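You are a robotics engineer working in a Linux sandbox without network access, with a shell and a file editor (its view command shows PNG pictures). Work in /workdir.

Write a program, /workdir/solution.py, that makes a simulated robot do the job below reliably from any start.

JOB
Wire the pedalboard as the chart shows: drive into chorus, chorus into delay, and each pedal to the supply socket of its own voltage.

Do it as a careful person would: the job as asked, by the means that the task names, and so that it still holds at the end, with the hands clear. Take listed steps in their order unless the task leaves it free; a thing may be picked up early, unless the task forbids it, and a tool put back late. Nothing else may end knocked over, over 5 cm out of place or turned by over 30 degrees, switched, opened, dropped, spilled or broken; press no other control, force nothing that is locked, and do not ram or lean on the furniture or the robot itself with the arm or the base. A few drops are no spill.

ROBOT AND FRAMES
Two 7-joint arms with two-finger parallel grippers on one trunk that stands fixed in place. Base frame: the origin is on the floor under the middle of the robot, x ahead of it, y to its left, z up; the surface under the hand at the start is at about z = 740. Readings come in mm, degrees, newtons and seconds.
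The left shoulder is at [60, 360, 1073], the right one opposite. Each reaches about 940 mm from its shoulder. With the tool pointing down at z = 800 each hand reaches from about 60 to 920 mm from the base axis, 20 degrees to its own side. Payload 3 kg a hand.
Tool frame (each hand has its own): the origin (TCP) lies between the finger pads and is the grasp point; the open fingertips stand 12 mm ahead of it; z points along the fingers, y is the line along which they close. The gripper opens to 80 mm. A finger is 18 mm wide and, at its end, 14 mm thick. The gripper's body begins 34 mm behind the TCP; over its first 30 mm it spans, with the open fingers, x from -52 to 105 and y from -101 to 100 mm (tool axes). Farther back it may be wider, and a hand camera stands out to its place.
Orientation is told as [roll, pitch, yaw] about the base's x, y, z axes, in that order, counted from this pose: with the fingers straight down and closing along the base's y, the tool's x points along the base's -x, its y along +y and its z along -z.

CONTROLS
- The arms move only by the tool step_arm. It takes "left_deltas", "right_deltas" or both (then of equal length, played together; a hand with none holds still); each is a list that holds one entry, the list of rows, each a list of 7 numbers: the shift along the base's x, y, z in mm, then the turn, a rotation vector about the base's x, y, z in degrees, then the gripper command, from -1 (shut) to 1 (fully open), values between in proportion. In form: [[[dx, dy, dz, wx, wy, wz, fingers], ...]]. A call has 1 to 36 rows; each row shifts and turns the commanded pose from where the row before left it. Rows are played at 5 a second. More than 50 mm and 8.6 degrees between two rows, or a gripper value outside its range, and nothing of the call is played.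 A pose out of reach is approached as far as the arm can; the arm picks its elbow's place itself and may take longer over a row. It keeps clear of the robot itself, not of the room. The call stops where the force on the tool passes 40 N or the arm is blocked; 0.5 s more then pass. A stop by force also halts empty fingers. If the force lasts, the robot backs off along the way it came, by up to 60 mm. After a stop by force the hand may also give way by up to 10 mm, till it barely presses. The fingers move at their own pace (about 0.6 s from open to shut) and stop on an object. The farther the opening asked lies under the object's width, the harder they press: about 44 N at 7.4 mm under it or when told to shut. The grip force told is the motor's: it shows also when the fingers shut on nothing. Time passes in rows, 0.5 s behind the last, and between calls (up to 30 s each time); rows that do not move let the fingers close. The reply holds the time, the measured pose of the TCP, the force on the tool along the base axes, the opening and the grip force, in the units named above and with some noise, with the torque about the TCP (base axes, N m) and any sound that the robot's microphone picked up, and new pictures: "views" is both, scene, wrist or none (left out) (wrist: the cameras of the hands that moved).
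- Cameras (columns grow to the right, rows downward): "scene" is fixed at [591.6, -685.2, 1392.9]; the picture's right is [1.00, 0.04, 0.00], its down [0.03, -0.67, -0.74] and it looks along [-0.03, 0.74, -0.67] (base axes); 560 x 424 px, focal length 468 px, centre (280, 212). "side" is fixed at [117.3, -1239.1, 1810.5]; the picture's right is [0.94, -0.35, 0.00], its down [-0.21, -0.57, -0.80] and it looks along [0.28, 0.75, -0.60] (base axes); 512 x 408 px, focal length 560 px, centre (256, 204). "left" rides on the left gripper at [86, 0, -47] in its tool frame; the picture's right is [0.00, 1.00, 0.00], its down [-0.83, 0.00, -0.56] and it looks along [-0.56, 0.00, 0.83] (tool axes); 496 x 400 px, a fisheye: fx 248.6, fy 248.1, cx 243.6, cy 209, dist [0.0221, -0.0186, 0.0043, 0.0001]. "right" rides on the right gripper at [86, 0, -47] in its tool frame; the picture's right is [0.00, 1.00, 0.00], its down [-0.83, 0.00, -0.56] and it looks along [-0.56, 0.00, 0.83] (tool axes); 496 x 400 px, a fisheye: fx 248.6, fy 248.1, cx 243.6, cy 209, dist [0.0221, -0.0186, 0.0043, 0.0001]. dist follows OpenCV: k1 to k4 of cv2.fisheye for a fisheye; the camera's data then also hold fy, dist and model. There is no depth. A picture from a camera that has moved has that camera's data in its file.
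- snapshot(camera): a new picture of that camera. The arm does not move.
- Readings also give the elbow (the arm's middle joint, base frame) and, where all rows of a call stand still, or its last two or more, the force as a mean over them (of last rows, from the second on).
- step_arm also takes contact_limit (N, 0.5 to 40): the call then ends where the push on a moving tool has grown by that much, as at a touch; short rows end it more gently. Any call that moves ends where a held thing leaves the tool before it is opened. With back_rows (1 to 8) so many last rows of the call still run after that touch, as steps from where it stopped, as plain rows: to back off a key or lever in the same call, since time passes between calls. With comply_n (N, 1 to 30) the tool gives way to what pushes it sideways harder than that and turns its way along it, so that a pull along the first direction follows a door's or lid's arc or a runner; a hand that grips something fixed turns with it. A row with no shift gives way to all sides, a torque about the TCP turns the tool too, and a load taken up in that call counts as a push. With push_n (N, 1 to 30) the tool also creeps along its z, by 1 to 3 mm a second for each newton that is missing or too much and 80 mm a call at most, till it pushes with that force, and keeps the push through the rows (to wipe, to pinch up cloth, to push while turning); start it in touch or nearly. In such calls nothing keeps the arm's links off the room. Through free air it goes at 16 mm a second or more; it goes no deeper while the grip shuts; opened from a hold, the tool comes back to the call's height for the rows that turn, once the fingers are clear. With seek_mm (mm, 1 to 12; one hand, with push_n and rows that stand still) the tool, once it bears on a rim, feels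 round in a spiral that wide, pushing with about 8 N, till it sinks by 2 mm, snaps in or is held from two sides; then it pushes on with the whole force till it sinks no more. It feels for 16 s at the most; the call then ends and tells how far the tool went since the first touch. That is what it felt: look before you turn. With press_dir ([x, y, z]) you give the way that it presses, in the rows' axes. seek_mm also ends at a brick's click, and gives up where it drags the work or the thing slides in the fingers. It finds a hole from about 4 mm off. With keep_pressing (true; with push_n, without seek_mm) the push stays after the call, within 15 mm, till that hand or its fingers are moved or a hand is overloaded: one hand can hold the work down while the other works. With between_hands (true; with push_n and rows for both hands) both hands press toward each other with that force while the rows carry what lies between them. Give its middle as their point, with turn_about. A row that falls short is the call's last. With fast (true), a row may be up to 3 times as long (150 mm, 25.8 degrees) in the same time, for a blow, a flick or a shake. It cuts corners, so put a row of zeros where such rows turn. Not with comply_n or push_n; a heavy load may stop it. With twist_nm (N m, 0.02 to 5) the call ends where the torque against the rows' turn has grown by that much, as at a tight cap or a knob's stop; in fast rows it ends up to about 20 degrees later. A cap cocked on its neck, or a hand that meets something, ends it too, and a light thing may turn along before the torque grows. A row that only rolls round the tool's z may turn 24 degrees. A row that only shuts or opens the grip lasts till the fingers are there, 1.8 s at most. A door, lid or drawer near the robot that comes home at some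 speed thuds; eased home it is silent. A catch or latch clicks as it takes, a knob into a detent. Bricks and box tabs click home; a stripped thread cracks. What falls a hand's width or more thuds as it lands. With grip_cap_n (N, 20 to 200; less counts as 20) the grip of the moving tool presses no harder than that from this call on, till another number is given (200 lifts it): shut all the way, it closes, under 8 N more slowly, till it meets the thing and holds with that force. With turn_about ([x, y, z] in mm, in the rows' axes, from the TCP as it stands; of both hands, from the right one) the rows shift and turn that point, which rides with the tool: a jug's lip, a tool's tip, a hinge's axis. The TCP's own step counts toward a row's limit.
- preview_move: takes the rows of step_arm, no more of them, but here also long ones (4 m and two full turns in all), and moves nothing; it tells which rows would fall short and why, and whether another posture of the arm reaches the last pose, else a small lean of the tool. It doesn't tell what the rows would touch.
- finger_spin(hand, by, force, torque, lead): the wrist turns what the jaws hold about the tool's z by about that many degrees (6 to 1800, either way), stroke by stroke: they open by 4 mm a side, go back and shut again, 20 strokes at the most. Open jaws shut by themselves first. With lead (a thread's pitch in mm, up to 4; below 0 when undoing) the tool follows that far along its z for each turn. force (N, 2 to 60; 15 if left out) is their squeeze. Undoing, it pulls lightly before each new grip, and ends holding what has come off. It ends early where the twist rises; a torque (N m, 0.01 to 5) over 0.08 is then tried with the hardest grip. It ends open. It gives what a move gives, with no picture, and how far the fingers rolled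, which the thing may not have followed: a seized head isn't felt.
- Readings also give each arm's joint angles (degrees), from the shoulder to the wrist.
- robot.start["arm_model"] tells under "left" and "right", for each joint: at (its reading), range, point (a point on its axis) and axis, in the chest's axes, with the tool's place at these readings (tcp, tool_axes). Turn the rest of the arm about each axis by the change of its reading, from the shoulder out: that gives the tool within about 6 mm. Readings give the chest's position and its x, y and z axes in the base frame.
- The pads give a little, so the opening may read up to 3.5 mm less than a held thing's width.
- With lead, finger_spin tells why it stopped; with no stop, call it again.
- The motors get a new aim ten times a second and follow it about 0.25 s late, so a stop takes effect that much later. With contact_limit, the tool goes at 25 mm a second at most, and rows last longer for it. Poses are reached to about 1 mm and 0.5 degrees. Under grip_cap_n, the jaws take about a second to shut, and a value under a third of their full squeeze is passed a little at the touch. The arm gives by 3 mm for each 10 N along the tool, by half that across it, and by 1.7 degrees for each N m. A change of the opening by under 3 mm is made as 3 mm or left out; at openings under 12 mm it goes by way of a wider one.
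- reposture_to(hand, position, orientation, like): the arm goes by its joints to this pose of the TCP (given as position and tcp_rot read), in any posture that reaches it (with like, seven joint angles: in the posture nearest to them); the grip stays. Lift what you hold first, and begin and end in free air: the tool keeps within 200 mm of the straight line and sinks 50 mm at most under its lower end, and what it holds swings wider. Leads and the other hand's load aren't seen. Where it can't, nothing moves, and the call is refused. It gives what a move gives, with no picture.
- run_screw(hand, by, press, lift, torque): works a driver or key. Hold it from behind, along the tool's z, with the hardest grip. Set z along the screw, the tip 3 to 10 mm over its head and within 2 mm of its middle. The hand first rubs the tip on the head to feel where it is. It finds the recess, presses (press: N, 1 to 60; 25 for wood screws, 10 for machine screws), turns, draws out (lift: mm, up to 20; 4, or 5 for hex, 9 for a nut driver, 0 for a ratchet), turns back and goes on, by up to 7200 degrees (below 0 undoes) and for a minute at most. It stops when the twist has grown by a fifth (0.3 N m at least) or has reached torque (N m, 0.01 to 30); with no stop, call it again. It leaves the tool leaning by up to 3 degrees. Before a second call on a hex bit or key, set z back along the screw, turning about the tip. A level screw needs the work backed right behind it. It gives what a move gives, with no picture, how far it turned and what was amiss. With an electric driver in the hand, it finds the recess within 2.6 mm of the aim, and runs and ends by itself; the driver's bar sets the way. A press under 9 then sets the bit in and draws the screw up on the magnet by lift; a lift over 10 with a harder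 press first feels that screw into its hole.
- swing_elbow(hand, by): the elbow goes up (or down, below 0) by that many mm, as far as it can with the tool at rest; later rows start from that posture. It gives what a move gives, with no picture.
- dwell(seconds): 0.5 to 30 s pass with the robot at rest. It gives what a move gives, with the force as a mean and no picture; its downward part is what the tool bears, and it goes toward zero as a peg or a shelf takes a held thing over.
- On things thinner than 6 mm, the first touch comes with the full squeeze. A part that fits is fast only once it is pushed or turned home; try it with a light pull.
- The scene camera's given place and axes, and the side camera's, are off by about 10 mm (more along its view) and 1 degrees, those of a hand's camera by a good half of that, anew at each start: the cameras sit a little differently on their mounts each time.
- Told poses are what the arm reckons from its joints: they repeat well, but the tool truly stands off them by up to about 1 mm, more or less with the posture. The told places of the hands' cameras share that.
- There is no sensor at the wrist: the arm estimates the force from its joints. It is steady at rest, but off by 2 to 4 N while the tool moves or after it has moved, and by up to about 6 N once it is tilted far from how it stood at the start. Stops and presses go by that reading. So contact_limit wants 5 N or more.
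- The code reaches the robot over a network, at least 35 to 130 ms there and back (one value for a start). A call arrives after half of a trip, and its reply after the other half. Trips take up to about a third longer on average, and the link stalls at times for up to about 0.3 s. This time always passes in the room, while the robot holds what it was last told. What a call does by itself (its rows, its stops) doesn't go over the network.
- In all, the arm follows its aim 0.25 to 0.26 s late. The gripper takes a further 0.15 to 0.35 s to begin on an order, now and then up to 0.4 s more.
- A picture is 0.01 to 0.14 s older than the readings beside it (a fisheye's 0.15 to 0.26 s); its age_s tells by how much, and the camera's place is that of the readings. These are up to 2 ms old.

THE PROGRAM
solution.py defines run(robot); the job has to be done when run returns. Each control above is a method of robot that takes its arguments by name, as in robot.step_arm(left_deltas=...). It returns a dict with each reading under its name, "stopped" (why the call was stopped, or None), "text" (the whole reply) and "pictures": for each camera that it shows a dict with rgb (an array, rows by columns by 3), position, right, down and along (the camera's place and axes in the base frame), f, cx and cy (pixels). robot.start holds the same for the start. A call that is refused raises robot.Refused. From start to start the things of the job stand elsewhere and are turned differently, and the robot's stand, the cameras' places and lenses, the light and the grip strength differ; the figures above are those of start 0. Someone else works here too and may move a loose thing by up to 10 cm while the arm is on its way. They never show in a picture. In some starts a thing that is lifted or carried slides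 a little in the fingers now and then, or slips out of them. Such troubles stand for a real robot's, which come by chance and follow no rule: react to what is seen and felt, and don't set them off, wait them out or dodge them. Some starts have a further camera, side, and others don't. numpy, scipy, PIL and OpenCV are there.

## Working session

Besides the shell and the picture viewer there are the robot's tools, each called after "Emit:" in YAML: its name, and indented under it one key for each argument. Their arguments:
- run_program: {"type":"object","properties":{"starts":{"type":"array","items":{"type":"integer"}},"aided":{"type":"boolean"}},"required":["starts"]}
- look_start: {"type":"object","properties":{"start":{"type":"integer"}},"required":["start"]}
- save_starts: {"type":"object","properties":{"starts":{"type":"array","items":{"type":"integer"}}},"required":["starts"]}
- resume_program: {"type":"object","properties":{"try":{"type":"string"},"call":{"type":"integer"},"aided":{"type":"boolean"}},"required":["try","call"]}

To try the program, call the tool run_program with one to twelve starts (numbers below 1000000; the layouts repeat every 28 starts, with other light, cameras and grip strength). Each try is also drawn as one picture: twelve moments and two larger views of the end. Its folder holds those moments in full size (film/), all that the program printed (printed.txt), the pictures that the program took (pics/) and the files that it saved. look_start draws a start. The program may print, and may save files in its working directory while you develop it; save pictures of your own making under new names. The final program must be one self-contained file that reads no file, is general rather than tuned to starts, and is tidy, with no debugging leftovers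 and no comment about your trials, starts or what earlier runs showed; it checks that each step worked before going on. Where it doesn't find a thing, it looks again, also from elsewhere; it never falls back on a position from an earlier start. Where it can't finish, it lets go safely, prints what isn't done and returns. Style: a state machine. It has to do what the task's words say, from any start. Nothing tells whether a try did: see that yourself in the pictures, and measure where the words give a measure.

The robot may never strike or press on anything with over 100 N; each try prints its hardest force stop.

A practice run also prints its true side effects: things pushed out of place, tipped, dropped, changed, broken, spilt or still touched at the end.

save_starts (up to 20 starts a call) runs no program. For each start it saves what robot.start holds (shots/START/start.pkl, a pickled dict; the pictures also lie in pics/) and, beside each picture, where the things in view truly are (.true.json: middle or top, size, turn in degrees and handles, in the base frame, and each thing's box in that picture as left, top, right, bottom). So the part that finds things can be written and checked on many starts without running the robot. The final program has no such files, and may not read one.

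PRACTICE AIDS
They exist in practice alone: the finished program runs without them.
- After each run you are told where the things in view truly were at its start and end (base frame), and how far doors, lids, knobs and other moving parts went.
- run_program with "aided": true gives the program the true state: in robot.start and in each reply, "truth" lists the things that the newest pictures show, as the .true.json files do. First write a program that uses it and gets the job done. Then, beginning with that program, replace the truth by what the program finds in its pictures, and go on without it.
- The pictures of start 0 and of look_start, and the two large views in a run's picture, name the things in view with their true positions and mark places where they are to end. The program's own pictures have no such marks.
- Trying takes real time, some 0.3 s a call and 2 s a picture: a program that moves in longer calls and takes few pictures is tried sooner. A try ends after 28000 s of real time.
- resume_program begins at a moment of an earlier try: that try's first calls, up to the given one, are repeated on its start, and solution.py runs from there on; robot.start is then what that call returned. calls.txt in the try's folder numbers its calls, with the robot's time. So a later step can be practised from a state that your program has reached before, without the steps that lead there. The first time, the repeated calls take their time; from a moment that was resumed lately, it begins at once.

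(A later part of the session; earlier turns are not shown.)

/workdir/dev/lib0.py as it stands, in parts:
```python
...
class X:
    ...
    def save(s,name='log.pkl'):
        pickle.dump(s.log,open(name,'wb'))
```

Emit:
run_program:
  starts: [1008,1009,1010,1011,1012,1013,1014,1015,1016,1017,1018,1019]
  aided: false

```text
start 1008: the program ran to its end; ended at 620 s after 308 calls; force stops 0; side effects: none; picture: runs/033_start1008/film.png
truly, at the start (base frame, mm): patch lead middle [677.0, 201.0, 743.0]; patch plug middle [685.0, 327.0, 747.0], turned 177.0 degrees; patch plug middle [671.0, 75.0, 747.0], turned -3.0 degrees; patch lead middle [616.0, -186.0, 743.0]; patch plug middle [638.0, -62.0, 747.0], turned 170.0 degrees; patch plug middle [595.0, -310.0, 747.0], turned -10.0 degrees; power lead middle [492.0, -85.0, 742.0]; power plug middle [452.0, 157.0, 745.0], turned -171.0 degrees; power plug middle [532.0, -328.0, 745.0], turned -171.0 degrees; power lead middle [594.0, 129.0, 742.0]; power plug middle [621.0, 373.0, 745.0], turned 174.0 degrees; power plug middle [568.0, -116.0, 745.0], turned 174.0 degrees; power lead middle [650.0, 29.0, 742.0]; power plug middle [651.0, 275.0, 745.0], turned 180.0 degrees; power plug middle [649.0, -217.0, 745.0], turned 180.0 degrees; switch ring middle [564.0, -456.0, 757.0], turned -90.0 degrees
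truly, at the end (base frame, mm): patch lead middle [603.0, 22.0, 765.0]; patch plug middle [677.0, 51.0, 776.0], turned 103.0 degrees; patch plug middle [677.0, -5.0, 776.0], turned 85.0 degrees; patch lead middle [602.0, 141.0, 767.0]; patch plug middle [677.0, 113.0, 776.0], turned 92.0 degrees; patch plug middle [677.0, 169.0, 776.0], turned 88.0 degrees; power lead middle [560.0, -51.0, 754.0]; power plug middle [667.0, 82.0, 776.0], turned -99.0 degrees; power plug middle [667.0, -201.0, 776.0], turned -35.0 degrees; power lead middle [574.0, 35.0, 755.0]; power plug middle [667.0, -139.0, 776.0], turned 93.0 degrees; power plug middle [667.0, 200.0, 776.0], turned -75.0 degrees; power lead middle [542.0, -108.0, 756.0]; power plug middle [667.0, -170.0, 776.0], turned -105.0 degrees; power plug middle [667.0, -36.0, 777.0], turned 77.0 degrees; thumb wheel middle [516.0, -456.0, 758.0], turned -90.0 degrees
The pedalboard is wired.

start 1009: the program ran to its end; ended at 522 s after 246 calls; force stops 0; side effects: none; picture: runs/033_start1009/film.png
truly, at the start (base frame, mm): patch lead middle [668.0, 263.0, 743.0]; patch plug middle [680.0, 388.0, 747.0], turned 175.0 degrees; patch plug middle [658.0, 137.0, 747.0], turned -5.0 degrees; patch lead middle [698.0, -105.0, 743.0]; patch plug middle [721.0, 19.0, 747.0], turned 170.0 degrees; patch plug middle [678.0, -230.0, 747.0], turned -10.0 degrees; power lead middle [524.0, 14.0, 742.0]; power plug middle [505.0, 259.0, 745.0], turned -176.0 degrees; power plug middle [542.0, -231.0, 745.0], turned -176.0 degrees; power lead middle [605.0, 110.0, 742.0]; power plug middle [603.0, 356.0, 745.0], turned -180.0 degrees; power plug middle [606.0, -136.0, 745.0], turned -180.0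 degrees; power lead middle [640.0, 126.0, 742.0]; power plug middle [641.0, 372.0, 745.0], turned 180.0 degrees; power plug middle [638.0, -119.0, 745.0], turned 180.0 degrees; thumb wheel middle [566.0, -406.0, 758.0], turned -90.0 degrees
truly, at the end (base frame, mm): patch lead middle [653.0, 190.0, 766.0]; patch plug middle [727.0, 219.0, 776.0], turned 90.0 degrees; patch plug middle [727.0, 163.0, 776.0], turned 90.0 degrees; patch lead middle [653.0, 79.0, 767.0]; patch plug middle [727.0, 101.0, 776.0], turned 93.0 degrees; patch plug middle [727.0, 45.0, 776.0], turned 89.0 degrees; power lead middle [591.0, -47.0, 755.0]; power plug middle [717.0, 14.0, 776.0], turned -91.0 degrees; power plug middle [717.0, -120.0, 776.0], turned -89.0 degrees; power lead middle [625.0, 84.0, 754.0]; power plug middle [717.0, -89.0, 776.0], turned 93.0 degrees; power plug middle [717.0, 250.0, 776.0], turned -78.0 degrees; power lead middle [609.0, -6.0, 753.0]; power plug middle [717.0, 132.0, 776.0], turned -90.0 degrees; power plug middle [717.0, -151.0, 776.0], turned -90.0 degrees; thumb wheel middle [566.0, -406.0, 758.0], turned -90.0 degrees
The pedalboard is wired.

start 1010: the program ran to its end; ended at 560 s after 289 calls; force stops 0; side effects: none; picture: runs/033_start1010/film.png
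truly, at the start (base frame, mm): patch lead middle [727.0, 93.0, 743.0]; patch plug middle [751.0, 216.0, 747.0], turned 166.0 degrees; patch plug middle [708.0, -31.0, 747.0], turned -10.0 degrees; patch lead middle [682.0, -280.0, 743.0]; patch plug middle [687.0, -154.0, 747.0], turned 178.0 degrees; patch plug middle [679.0, -406.0, 747.0], turned -2.0 degrees; power lead middle [530.0, -15.0, 742.0]; power plug middle [527.0, 231.0, 745.0], turned -179.0 degrees; power plug middle [533.0, -261.0, 745.0], turned -179.0 degrees; power lead middle [677.0, -13.0, 742.0]; power plug middle [648.0, 225.0, 745.0], turned -3.0 degrees; power plug middle [706.0, -250.0, 745.0], turned -7.0 degrees; power lead middle [651.0, -194.0, 743.0]; power plug middle [711.0, 42.0, 746.0], turned 179.0 degrees; power plug middle [604.0, -435.0, 745.0], turned -11.0 degrees
truly, at the end (base frame, mm): patch lead middle [653.0, -69.0, 766.0]; patch plug middle [727.0, -105.0, 776.0], turned 90.0 degrees; patch plug middle [727.0, -49.0, 776.0], turned 90.0 degrees; patch lead middle [652.0, 41.0, 766.0]; patch plug middle [727.0, 13.0, 776.0], turned 90.0 degrees; patch plug middle [727.0, 69.0, 776.0], turned 90.0 degrees; power lead middle [610.0, -152.0, 754.0]; power plug middle [717.0, -301.0, 776.0], turned 136.0 degrees; power plug middle [717.0, -18.0, 776.0], turned 88.0 degrees; power lead middle [592.0, -208.0, 755.0]; power plug middle [717.0, -270.0, 776.0], turned -112.0 degrees; power plug middle [717.0, -136.0, 776.0], turned 89.0 degrees; power lead middle [624.0, -66.0, 754.0]; power plug middle [717.0, 100.0, 776.0], turned -95.0 degrees; power plug middle [717.0, -239.0, 776.0], turned -79.0 degrees; thumb wheel middle [566.0, -556.0, 758.0], turned -90.0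 degrees
The pedalboard is wired.

start 1011: the program ran to its end; ended at 550 s after 272 calls; force stops 0; side effects: none; picture: runs/033_start1011/film.png
truly, at the start (base frame, mm): patch lead middle [659.0, 313.0, 743.0]; patch plug middle [692.0, 435.0, 747.0], turned -17.0 degrees; patch plug middle [639.0, 189.0, 747.0], turned 175.0 degrees; patch lead middle [646.0, -17.0, 749.0]; patch plug middle [649.0, 108.0, 747.0], turned 175.0 degrees; patch plug middle [669.0, -140.0, 747.0], turned 11.0 degrees; power lead middle [608.0, 248.0, 743.0]; power plug middle [573.0, 491.0, 746.0], turned -171.0 degrees; power plug middle [646.0, 5.0, 745.0], turned 5.0 degrees; power lead middle [541.0, 212.0, 742.0]; power plug middle [532.0, 457.0, 745.0], turned -178.0 degrees; power plug middle [551.0, -34.0, 745.0], turned -178.0 degrees; power lead middle [626.0, 52.0, 744.0]; power plug middle [645.0, 295.0, 746.0], turned -161.0 degrees; power plug middle [600.0, -192.0, 745.0], turned -2.0 degrees; switch ring middle [564.0, -356.0, 757.0], turned -90.0 degrees
truly, at the end (base frame, mm): patch lead middle [602.0, 240.0, 766.0]; patch plug middle [677.0, 269.0, 776.0], turned -91.0 degrees; patch plug middle [677.0, 213.0, 776.0], turned -89.0 degrees; patch lead middle [602.0, 122.0, 768.0]; patch plug middle [677.0, 95.0, 776.0], turned 91.0 degrees; patch plug middle [677.0, 151.0, 776.0], turned 90.0 degrees; power lead middle [559.0, 44.0, 753.0]; power plug middle [667.0, 182.0, 776.0], turned -167.0 degrees; power plug middle [667.0, -101.0, 776.0], turned -83.0 degrees; power lead middle [542.0, -3.0, 756.0]; power plug middle [667.0, -70.0, 776.0], turned -157.0 degrees; power plug middle [667.0, 64.0, 776.0], turned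 84.0 degrees; power lead middle [576.0, 128.0, 756.0]; power plug middle [667.0, -39.0, 776.0], turned -87.0 degrees; power plug middle [667.0, 300.0, 776.0], turned 98.0 degrees; thumb wheel middle [516.0, -356.0, 758.0], turned -90.0 degrees
The pedalboard is wired.

start 1012: the program ran to its end; ended at 537 s after 265 calls; force stops 0; side effects: none; picture: runs/033_start1012/film.png
truly, at the start (base frame, mm): patch lead middle [735.0, 203.0, 743.0]; patch plug middle [721.0, 329.0, 747.0], turned -173.0 degrees; patch plug middle [750.0, 78.0, 747.0], turned 7.0 degrees; patch lead middle [774.0, -223.0, 743.0]; patch plug middle [756.0, -98.0, 747.0], turned -169.0 degrees; patch plug middle [791.0, -348.0, 747.0], turned 8.0 degrees; power lead middle [595.0, 85.0, 742.0]; power plug middle [592.0, 330.0, 745.0], turned -179.0 degrees; power plug middle [598.0, -161.0, 745.0], turned -179.0 degrees; power lead middle [648.0, -66.0, 742.0]; power plug middle [656.0, 179.0, 745.0], turned 178.0 degrees; power plug middle [640.0, -312.0, 745.0], turned 178.0 degrees; power lead middle [695.0, 39.0, 742.0]; power plug middle [651.0, 279.0, 745.0], turned -167.0 degrees; power plug middle [673.0, -194.0, 745.0], turned -25.0 degrees; thumb wheel middle [616.0, -456.0, 758.0], turned -90.0 degrees
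truly, at the end (base frame, mm): patch lead middle [703.0, 141.0, 766.0]; patch plug middle [777.0, 169.0, 776.0], turned 93.0 degrees; patch plug middle [777.0, 113.0, 776.0], turned 88.0 degrees; patch lead middle [703.0, 24.0, 766.0]; patch plug middle [777.0, -5.0, 776.0], turned 90.0 degrees; patch plug middle [777.0, 51.0, 776.0], turned 88.0 degrees; power lead middle [658.0, -57.0, 755.0]; power plug middle [766.0, 82.0, 776.0], turned -94.0 degrees; power plug middle [767.0, -201.0, 776.0], turned -86.0 degrees; power lead middle [674.0, 34.0, 754.0]; power plug middle [767.0, 200.0, 776.0], turned -96.0 degrees; power plug middle [767.0, -139.0, 776.0], turned -59.0 degrees; power lead middle [642.0, -104.0, 756.0]; power plug middle [767.0, -36.0, 777.0], turned -124.0 degrees; power plug middle [767.0, -170.0, 777.0], turned 78.0 degrees; thumb wheel middle [616.0, -456.0, 758.0], turned -90.0 degrees
The pedalboard is wired.

start 1013: the program ran to its end; ended at 583 s after 288 calls; force stops 0; side effects: none; picture: runs/033_start1013/film.png
truly, at the start (base frame, mm): patch lead middle [772.0, 170.0, 743.0]; patch plug middle [780.0, 296.0, 747.0], turned 177.0 degrees; patch plug middle [767.0, 44.0, 747.0], turned -2.0 degrees; patch lead middle [665.0, -192.0, 745.0]; patch plug middle [574.0, -107.0, 747.0], turned 51.0 degrees; patch plug middle [731.0, -299.0, 747.0], turned -151.0 degrees; power lead middle [570.0, -2.0, 742.0]; power plug middle [600.0, 242.0, 745.0], turned 173.0 degrees; power plug middle [540.0, -246.0, 745.0], turned -6.0 degrees; power lead middle [749.0, -107.0, 742.0]; power plug middle [704.0, 133.0, 745.0], turned 5.0 degrees; power plug middle [796.0, -346.0, 745.0], turned -166.0 degrees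; power lead middle [755.0, 70.0, 743.0]; power plug middle [745.0, 315.0, 745.0], turned -179.0 degrees; power plug middle [767.0, -175.0, 746.0], turned -12.0 degrees; thumb wheel middle [616.0, -506.0, 758.0], turned -90.0 degrees
truly, at the end (base frame, mm): patch lead middle [702.0, -22.0, 767.0]; patch plug middle [777.0, -55.0, 776.0], turned 87.0 degrees; patch plug middle [777.0, 1.0, 776.0], turned 87.0 degrees; patch lead middle [702.0, 89.0, 769.0]; patch plug middle [777.0, 119.0, 776.0], turned -90.0 degrees; patch plug middle [777.0, 63.0, 776.0], turned -90.0 degrees; power lead middle [659.0, -106.0, 754.0]; power plug middle [767.0, -251.0, 776.0], turned -93.0 degrees; power plug middle [767.0, 32.0, 776.0], turned -77.0 degrees; power lead middle [642.0, -153.0, 754.0]; power plug middle [767.0, -86.0, 776.0], turned -90.0 degrees; power plug middle [767.0, -220.0, 776.0], turned -86.0 degrees; power lead middle [674.0, -17.0, 755.0]; power plug middle [767.0, 150.0, 776.0], turned -105.0 degrees; power plug middle [767.0, -189.0, 776.0], turned -86.0 degrees; thumb wheel middle [616.0, -506.0, 758.0], turned -90.0 degrees
The pedalboard is wired.

start 1014: the program ran to its end; ended at 549 s after 270 calls; force stops 0; side effects: none; picture: runs/033_start1014/film.png
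truly, at the start (base frame, mm): patch lead middle [658.0, 248.0, 743.0]; patch plug middle [695.0, 368.0, 747.0], turned 163.0 degrees; patch plug middle [622.0, 127.0, 747.0], turned -17.0 degrees; patch lead middle [643.0, -137.0, 743.0]; patch plug middle [636.0, -12.0, 747.0], turned -176.0 degrees; patch plug middle [653.0, -263.0, 747.0], turned 4.0 degrees; power lead middle [517.0, 152.0, 745.0]; power plug middle [591.0, 385.0, 745.0], turned 164.0 degrees; power plug middle [494.0, -90.0, 745.0], turned 5.0 degrees; power lead middle [499.0, 3.0, 742.0]; power plug middle [494.0, 249.0, 745.0], turned -178.0 degrees; power plug middle [506.0, -242.0, 745.0], turned 1.0 degrees; power lead middle [548.0, 106.0, 743.0]; power plug middle [521.0, 348.0, 745.0], turned -179.0 degrees; power plug middle [593.0, -135.0, 745.0], turned 8.0 degrees; thumb wheel middle [516.0, -456.0, 758.0], turned -90.0 degrees
truly, at the end (base frame, mm): patch lead middle [603.0, 141.0, 765.0]; patch plug middle [677.0, 169.0, 776.0], turned 92.0 degrees; patch plug middle [677.0, 113.0, 776.0], turned 87.0 degrees; patch lead middle [603.0, 29.0, 767.0]; patch plug middle [677.0, 51.0, 776.0], turned 93.0 degrees; patch plug middle [677.0, -5.0, 776.0], turned 88.0 degrees; power lead middle [574.0, 34.0, 755.0]; power plug middle [667.0, 200.0, 776.0], turned -89.0 degrees; power plug middle [667.0, -139.0, 776.0], turned -84.0 degrees; power lead middle [559.0, -53.0, 753.0]; power plug middle [667.0, 82.0, 776.0], turned 90.0 degrees; power plug middle [667.0, -201.0, 776.0], turned 94.0 degrees; power lead middle [543.0, -108.0, 754.0]; power plug middle [667.0, -170.0, 776.0], turned 105.0 degrees; power plug middle [667.0, -36.0, 776.0], turned 91.0 degrees; thumb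 wheel middle [516.0, -456.0, 758.0], turned -90.0 degrees
The pedalboard is wired.

start 1015: the program ran to its end; ended at 630 s after 318 calls; force stops 0; side effects: none; picture: runs/033_start1015/film.png
truly, at the start (base frame, mm): patch lead middle [660.0, 98.0, 743.0]; patch plug middle [650.0, 224.0, 747.0], turned -175.0 degrees; patch plug middle [673.0, -27.0, 747.0], turned 5.0 degrees; patch lead middle [646.0, -139.0, 743.0]; patch plug middle [625.0, -15.0, 747.0], turned -170.0 degrees; patch plug middle [669.0, -263.0, 747.0], turned 10.0 degrees; power lead middle [474.0, -41.0, 742.0]; power plug middle [462.0, 205.0, 745.0], turned -177.0 degrees; power plug middle [485.0, -286.0, 745.0], turned -177.0 degrees; power lead middle [565.0, 100.0, 743.0]; power plug middle [593.0, 344.0, 745.0], turned -5.0 degrees; power plug middle [540.0, -145.0, 745.0], turned 178.0 degrees; power lead middle [567.0, -43.0, 744.0]; power plug middle [586.0, 199.0, 745.0], turned 172.0 degrees; power plug middle [546.0, -284.0, 745.0], turned -8.0 degrees; switch ring middle [564.0, -456.0, 757.0], turned -90.0 degrees
truly, at the end (base frame, mm): patch lead middle [602.0, 20.0, 770.0]; patch plug middle [677.0, -5.0, 776.0], turned 90.0 degrees; patch plug middle [677.0, 51.0, 776.0], turned 90.0 degrees; patch lead middle [603.0, 141.0, 766.0]; patch plug middle [677.0, 169.0, 776.0], turned 90.0 degrees; patch plug middle [677.0, 113.0, 776.0], turned 86.0 degrees; power lead middle [542.0, -106.0, 755.0]; power plug middle [667.0, -36.0, 776.0], turned 96.0 degrees; power plug middle [667.0, -170.0, 776.0], turned 85.0 degrees; power lead middle [574.0, 33.0, 755.0]; power plug middle [667.0, 200.0, 776.0], turned -93.0 degrees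; power plug middle [667.0, -139.0, 776.0], turned -85.0 degrees; power lead middle [559.0, -56.0, 754.0]; power plug middle [667.0, 82.0, 776.0], turned 92.0 degrees; power plug middle [667.0, -201.0, 776.0], turned 86.0 degrees; thumb wheel middle [516.0, -456.0, 758.0], turned -90.0 degrees
APPROACH: something lies against the plug
The pedalboard is wired.

start 1016: the program ran to its end; ended at 638 s after 325 calls; force stops 0; side effects: none; picture: runs/033_start1016/film.png
truly, at the start (base frame, mm): patch lead middle [681.0, 227.0, 743.0]; patch plug middle [708.0, 350.0, 747.0], turned 168.0 degrees; patch plug middle [656.0, 104.0, 747.0], turned -16.0 degrees; patch lead middle [690.0, -79.0, 744.0]; patch plug middle [712.0, 45.0, 747.0], turned 176.0 degrees; patch plug middle [674.0, -203.0, 747.0], turned -8.0 degrees; power lead middle [554.0, 25.0, 742.0]; power plug middle [561.0, 271.0, 745.0], turned 178.0 degrees; power plug middle [547.0, -221.0, 745.0], turned 178.0 degrees; power lead middle [672.0, 124.0, 742.0]; power plug middle [631.0, 367.0, 745.0], turned -171.0 degrees; power plug middle [713.0, -118.0, 745.0], turned -174.0 degrees; power lead middle [606.0, 93.0, 742.0]; power plug middle [587.0, 338.0, 745.0], turned -176.0 degrees; power plug middle [625.0, -152.0, 745.0], turned -176.0 degrees; thumb wheel middle [566.0, -456.0, 758.0], turned -90.0 degrees
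truly, at the end (base frame, mm): patch lead middle [653.0, 141.0, 765.0]; patch plug middle [727.0, 169.0, 776.0], turned 92.0 degrees; patch plug middle [727.0, 113.0, 776.0], turned 85.0 degrees; patch lead middle [653.0, 21.0, 767.0]; patch plug middle [727.0, 51.0, 776.0], turned 90.0 degrees; patch plug middle [727.0, -5.0, 776.0], turned 90.0 degrees; power lead middle [591.0, -99.0, 755.0]; power plug middle [717.0, -170.0, 776.0], turned -97.0 degrees; power plug middle [717.0, -36.0, 776.0], turned 90.0 degrees; power lead middle [624.0, 34.0, 755.0]; power plug middle [717.0, 200.0, 776.0], turned -89.0 degrees; power plug middle [717.0, -139.0, 776.0], turned -83.0 degrees; power lead middle [609.0, -55.0, 753.0]; power plug middle [717.0, 82.0, 776.0], turned 93.0 degrees; power plug middle [717.0, -201.0, 776.0], turned -89.0 degrees; thumb wheel middle [566.0, -456.0, 758.0], turned -90.0 degrees
APPROACH: something lies against the plug
APPROACH: something lies against the plug
GRIP: the fingers shut to 0.0 mm, which isn't the plug
The pedalboard is wired.

start 1017: the program ran to its end; ended at 615 s after 305 calls; force stops 0; side effects: none; picture: runs/033_start1017/film.png
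truly, at the start (base frame, mm): patch lead middle [761.0, 249.0, 743.0]; patch plug middle [767.0, 375.0, 747.0], turned 178.0 degrees; patch plug middle [758.0, 123.0, 747.0], turned -2.0 degrees; patch lead middle [743.0, -171.0, 743.0]; patch plug middle [764.0, -47.0, 747.0], turned 171.0 degrees; patch plug middle [723.0, -296.0, 747.0], turned -9.0 degrees; power lead middle [713.0, 181.0, 742.0]; power plug middle [699.0, 425.0, 745.0], turned 7.0 degrees; power plug middle [709.0, -64.0, 745.0], turned -172.0 degrees; power lead middle [605.0, 16.0, 742.0]; power plug middle [555.0, 257.0, 745.0], turned -169.0 degrees; power plug middle [654.0, -224.0, 745.0], turned -169.0 degrees; power lead middle [693.0, 86.0, 743.0]; power plug middle [673.0, 323.0, 745.0], turned 169.0 degrees; power plug middle [709.0, -153.0, 745.0], turned -10.0 degrees; thumb wheel middle [616.0, -406.0, 758.0], turned -90.0 degrees
truly, at the end (base frame, mm): patch lead middle [703.0, 191.0, 766.0]; patch plug middle [777.0, 219.0, 776.0], turned 91.0 degrees; patch plug middle [777.0, 163.0, 776.0], turned 77.0 degrees; patch lead middle [703.0, 74.0, 766.0]; patch plug middle [777.0, 101.0, 776.0], turned 92.0 degrees; patch plug middle [777.0, 45.0, 776.0], turned 88.0 degrees; power lead middle [673.0, 83.0, 755.0]; power plug middle [767.0, 250.0, 776.0], turned -90.0 degrees; power plug middle [767.0, -89.0, 776.0], turned -89.0 degrees; power lead middle [659.0, -3.0, 754.0]; power plug middle [767.0, 132.0, 776.0], turned -95.0 degrees; power plug middle [767.0, -151.0, 776.0], turned 92.0 degrees; power lead middle [642.0, -57.0, 755.0]; power plug middle [767.0, -120.0, 776.0], turned -98.0 degrees; power plug middle [767.0, 14.0, 776.0], turned -44.0 degrees;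 thumb wheel middle [616.0, -406.0, 758.0], turned -90.0 degrees
The pedalboard is wired.

start 1018: the program ran to its end; ended at 548 s after 273 calls; force stops 0; side effects: none; picture: runs/033_start1018/film.png
truly, at the start (base frame, mm): patch lead middle [670.0, 243.0, 743.0]; patch plug middle [686.0, 367.0, 747.0], turned 173.0 degrees; patch plug middle [656.0, 117.0, 747.0], turned -7.0 degrees; patch lead middle [647.0, -109.0, 743.0]; patch plug middle [659.0, 17.0, 747.0], turned 175.0 degrees; patch plug middle [637.0, -234.0, 747.0], turned -5.0 degrees; power lead middle [544.0, -100.0, 743.0]; power plug middle [468.0, 133.0, 745.0], turned -160.0 degrees; power plug middle [608.0, -337.0, 745.0], turned 16.0 degrees; power lead middle [516.0, -24.0, 744.0]; power plug middle [482.0, 220.0, 745.0], turned 11.0 degrees; power plug middle [546.0, -268.0, 745.0], turned -175.0 degrees; power lead middle [559.0, -47.0, 743.0]; power plug middle [586.0, 197.0, 745.0], turned 176.0 degrees; power plug middle [507.0, -286.0, 745.0], turned -12.0 degrees; thumb wheel middle [516.0, -456.0, 758.0], turned -90.0 degrees
truly, at the end (base frame, mm): patch lead middle [603.0, 141.0, 766.0]; patch plug middle [677.0, 169.0, 776.0], turned 92.0 degrees; patch plug middle [677.0, 113.0, 776.0], turned 86.0 degrees; patch lead middle [602.0, 21.0, 769.0]; patch plug middle [677.0, -5.0, 776.0], turned 90.0 degrees; patch plug middle [677.0, 51.0, 776.0], turned 90.0 degrees; power lead middle [575.0, 33.0, 754.0]; power plug middle [667.0, 200.0, 776.0], turned 98.0 degrees; power plug middle [667.0, -139.0, 776.0], turned 86.0 degrees; power lead middle [559.0, -56.0, 754.0]; power plug middle [667.0, 82.0, 776.0], turned -93.0 degrees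; power plug middle [667.0, -201.0, 776.0], turned 81.0 degrees; power lead middle [542.0, -105.0, 755.0]; power plug middle [667.0, -36.0, 776.0], turned 108.0 degrees; power plug middle [667.0, -170.0, 776.0], turned 81.0 degrees; thumb wheel middle [516.0, -456.0, 758.0], turned -90.0 degrees
The pedalboard is wired.

start 1019: the program ran to its end; ended at 555 s after 268 calls; force stops 0; side effects: none; picture: runs/033_start1019/film.png
truly, at the start (base frame, mm): patch lead middle [635.0, 225.0, 743.0]; patch plug middle [622.0, 350.0, 747.0], turned -174.0 degrees; patch plug middle [650.0, 99.0, 747.0], turned 6.0 degrees; patch lead middle [614.0, -189.0, 743.0]; patch plug middle [625.0, -64.0, 747.0], turned 176.0 degrees; patch plug middle [606.0, -315.0, 747.0], turned -4.0 degrees; power lead middle [501.0, 75.0, 742.0]; power plug middle [553.0, 316.0, 745.0], turned 168.0 degrees; power plug middle [450.0, -165.0, 745.0], turned 168.0 degrees; power lead middle [660.0, -24.0, 742.0]; power plug middle [670.0, 222.0, 745.0], turned 178.0 degrees; power plug middle [649.0, -269.0, 745.0], turned 178.0 degrees; power lead middle [544.0, -7.0, 742.0]; power plug middle [575.0, 236.0, 745.0], turned 172.0 degrees; power plug middle [512.0, -251.0, 745.0], turned 172.0 degrees; switch ring middle [564.0, -456.0, 757.0], turned -90.0 degrees
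truly, at the end (base frame, mm): patch lead middle [603.0, 141.0, 766.0]; patch plug middle [677.0, 169.0, 776.0], turned 92.0 degrees; patch plug middle [677.0, 113.0, 776.0], turned 18.0 degrees; patch lead middle [603.0, 23.0, 766.0]; patch plug middle [677.0, -5.0, 776.0], turned 91.0 degrees; patch plug middle [677.0, 51.0, 776.0], turned 89.0 degrees; power lead middle [574.0, 34.0, 754.0]; power plug middle [667.0, 200.0, 776.0], turned 119.0 degrees; power plug middle [667.0, -139.0, 776.0], turned -84.0 degrees; power lead middle [541.0, -101.0, 755.0]; power plug middle [667.0, -36.0, 776.0], turned -92.0 degrees; power plug middle [667.0, -170.0, 776.0], turned -86.0 degrees; power lead middle [558.0, -56.0, 754.0]; power plug middle [667.0, 82.0, 776.0], turned -96.0 degrees; power plug middle [667.0, -201.0, 776.0], turned -39.0 degrees; thumb wheel middle [516.0, -456.0, 758.0], turned -90.0 degrees
The pedalboard is wired.
```

View /workdir/runs/033_start1016/film.png

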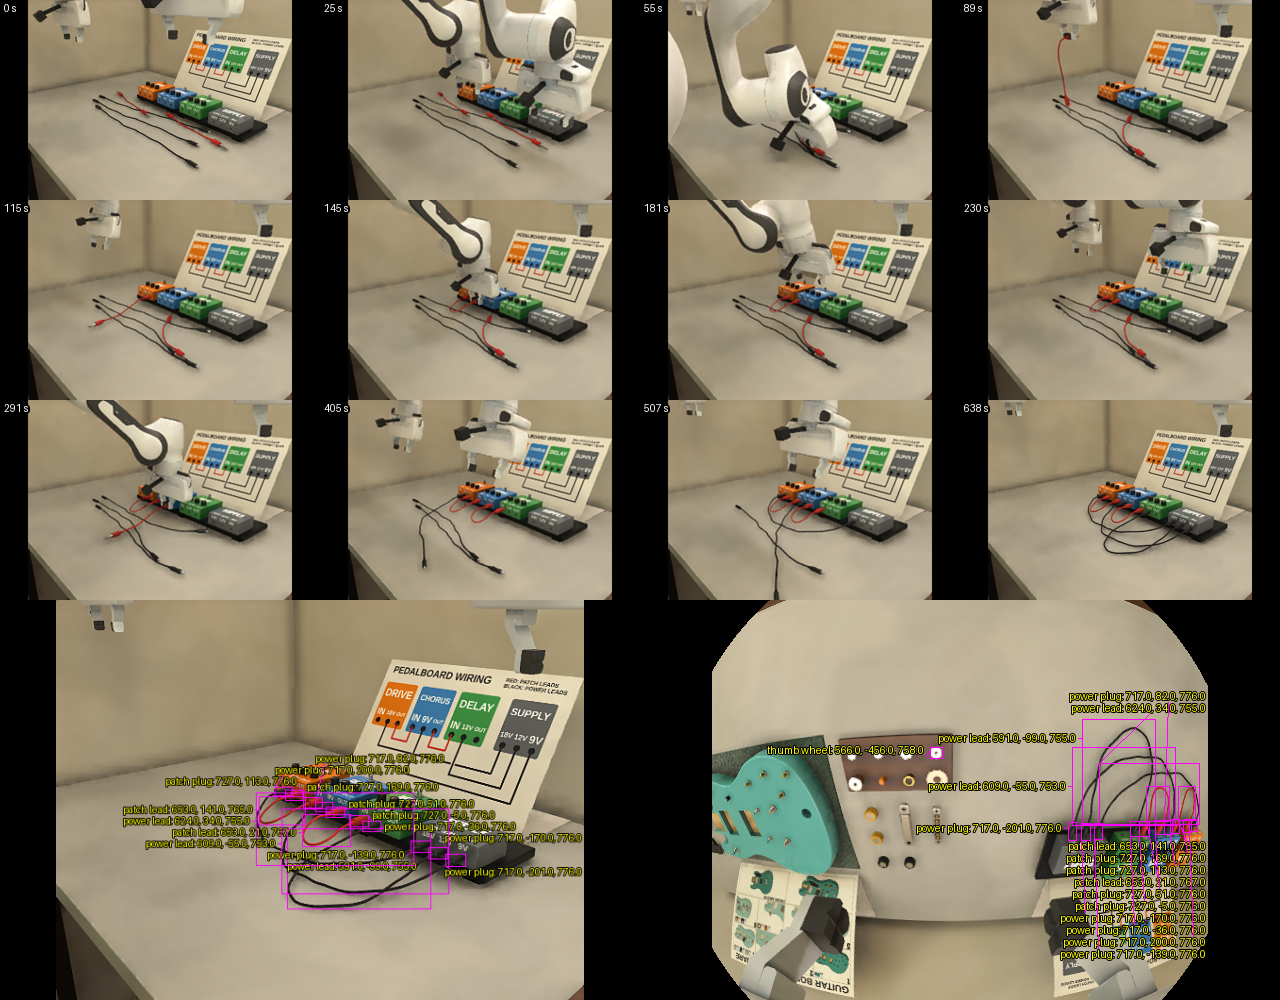

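```bash
cd /workdir; ls runs/033_start1016; cat runs/033_start1016/printed.txt; ls runs/033_start1016/pics | grep png | tr '\n' ' '; head -5 runs/033_start1016/calls.txt
```

```text
calls.txt
film
film.png
pics
printed.txt
solution.py
APPROACH: something lies against the plug
APPROACH: something lies against the plug
GRIP: the fingers shut to 0.0 mm, which isn't the plug
The pedalboard is wired.
000_left.png 000_right.png 000_scene.png 000_side.png 002_left.png 003_right.png 005_left.png 006_right.png 009_left.png 010_right.png 012_left.png 013_right.png 016_left.png 017_right.png 019_left.png 020_right.png 022_left.png 023_right.png 026_left.png 027_right.png 029_left.png 030_right.png 033_left.png 035_right.png 038_left.png 039_right.png 041_left.png 042_right.png 055_left.png 056_right.png 059_left.png 060_right.png 066_left.png 077_left.png 086_left.png 087_right.png 089_left.png 090_right.png 096_left.png 103_left.png 111_left.png 112_right.png 114_left.png 115_right.png 121_left.png 125_left.png 126_right.png 129_left.png 130_right.png 134_left.png 138_left.png 139_right.png 141_left.png 142_right.png 147_left.png 157_left.png 158_right.png 161_left.png 162_right.png 164_left.png 165_right.png 167_left.png 168_right.png 170_left.png 171_right.png 174_left.png 175_right.png 185_left.png 186_right.png 188_left.png 189_right.png 194_left.png 203_left.png 210_left.png 211_right.png 213_left.png 214_right.png 219_left.png 225_left.png 232_left.png 233_right.png 235_left.png 236_right.png 242_left.png 256_left.png 257_right.png 260_left.png 261_right.png 265_right.png 277_left.png 278_right.png 280_left.png 281_right.png 287_left.png 301_left.png 302_right.png 304_left.png 305_right.png 311_right.png 323_left.png 324_right.png 326_left.png 327_right.png 331_right.png 345_left.png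 346_right.png 348_left.png 349_right.png 353_right.png 365_left.png 366_right.png 368_left.png 369_right.png 1 2.5 s step_arm
2 2.5 s snapshot
3 2.5 s snapshot
4 4.7 s step_arm
5 4.7 s snapshot
```

```bash
cd /workdir && python3 - <<'E'
from PIL import Image
d='runs/033_start1016/pics/'
ims=[Image.open(d+n+'.png') for n in('121_left','134_left','147_left','174_left','175_right','194_left')]
o=Image.new('RGB',(496*3,800))
for i,m in enumerate(ims): o.paste(m,(i%3*496,i//3*400))
o.save('tmp/o.png')
E
sed -n 100,185p runs/033_start1016/calls.txt | tr '\n' ';'
```

```text
100 164.0 s step_arm;101 167.7 s step_arm;102 167.8 s snapshot;103 167.8 s snapshot;104 170.4 s step_arm;105 170.4 s snapshot;106 170.5 s snapshot;107 174.5 s step_arm;108 174.5 s preview_move;109 177.9 s step_arm;110 177.9 s snapshot;111 180.8 s step_arm;112 183.2 s step_arm;113 183.2 s snapshot;114 183.3 s snapshot;115 185.8 s step_arm;116 185.9 s snapshot;117 185.9 s snapshot;118 189.9 s step_arm;119 190.0 s preview_move;120 194.1 s step_arm;121 194.2 s snapshot;122 195.7 s step_arm;123 197.1 s step_arm;124 199.4 s step_arm;125 200.4 s step_arm;126 202.3 s step_arm;127 204.8 s step_arm;128 210.7 s step_arm;129 214.5 s step_arm;130 214.5 s snapshot;131 214.6 s snapshot;132 217.1 s step_arm;133 217.2 s snapshot;134 217.2 s snapshot;135 220.4 s step_arm;136 220.4 s snapshot;137 220.5 s snapshot;138 223.1 s step_arm;139 223.1 s snapshot;140 223.1 s snapshot;141 227.4 s step_arm;142 227.4 s snapshot;143 227.5 s snapshot;144 230.1 s step_arm;145 230.1 s snapshot;146 230.2 s snapshot;147 234.7 s step_arm;148 234.7 s preview_move;149 238.5 s step_arm;150 239.8 s step_arm;151 243.8 s step_arm;152 247.9 s step_arm;153 249.7 s step_arm;154 252.5 s step_arm;155 252.5 s snapshot;156 252.6 s snapshot;157 255.1 s step_arm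;158 255.2 s snapshot;159 255.2 s snapshot;160 259.2 s step_arm;161 259.2 s preview_move;162 262.8 s step_arm;163 262.8 s snapshot;164 264.4 s step_arm;165 265.8 s step_arm;166 268.3 s step_arm;167 270.3 s step_arm;168 273.0 s step_arm;169 278.6 s dwell;170 283.0 s step_arm;171 283.0 s snapshot;172 285.3 s step_arm;173 291.5 s step_arm;174 293.2 s step_arm;175 294.8 s step_arm;176 297.4 s step_arm;177 297.5 s snapshot;178 297.5 s snapshot;179 300.1 s step_arm;180 300.1 s snapshot;181 300.2 s snapshot;182 304.3 s step_arm;183 304.3 s preview_move;184 310.9 s step_arm;185 310.9 s snapshot;
```

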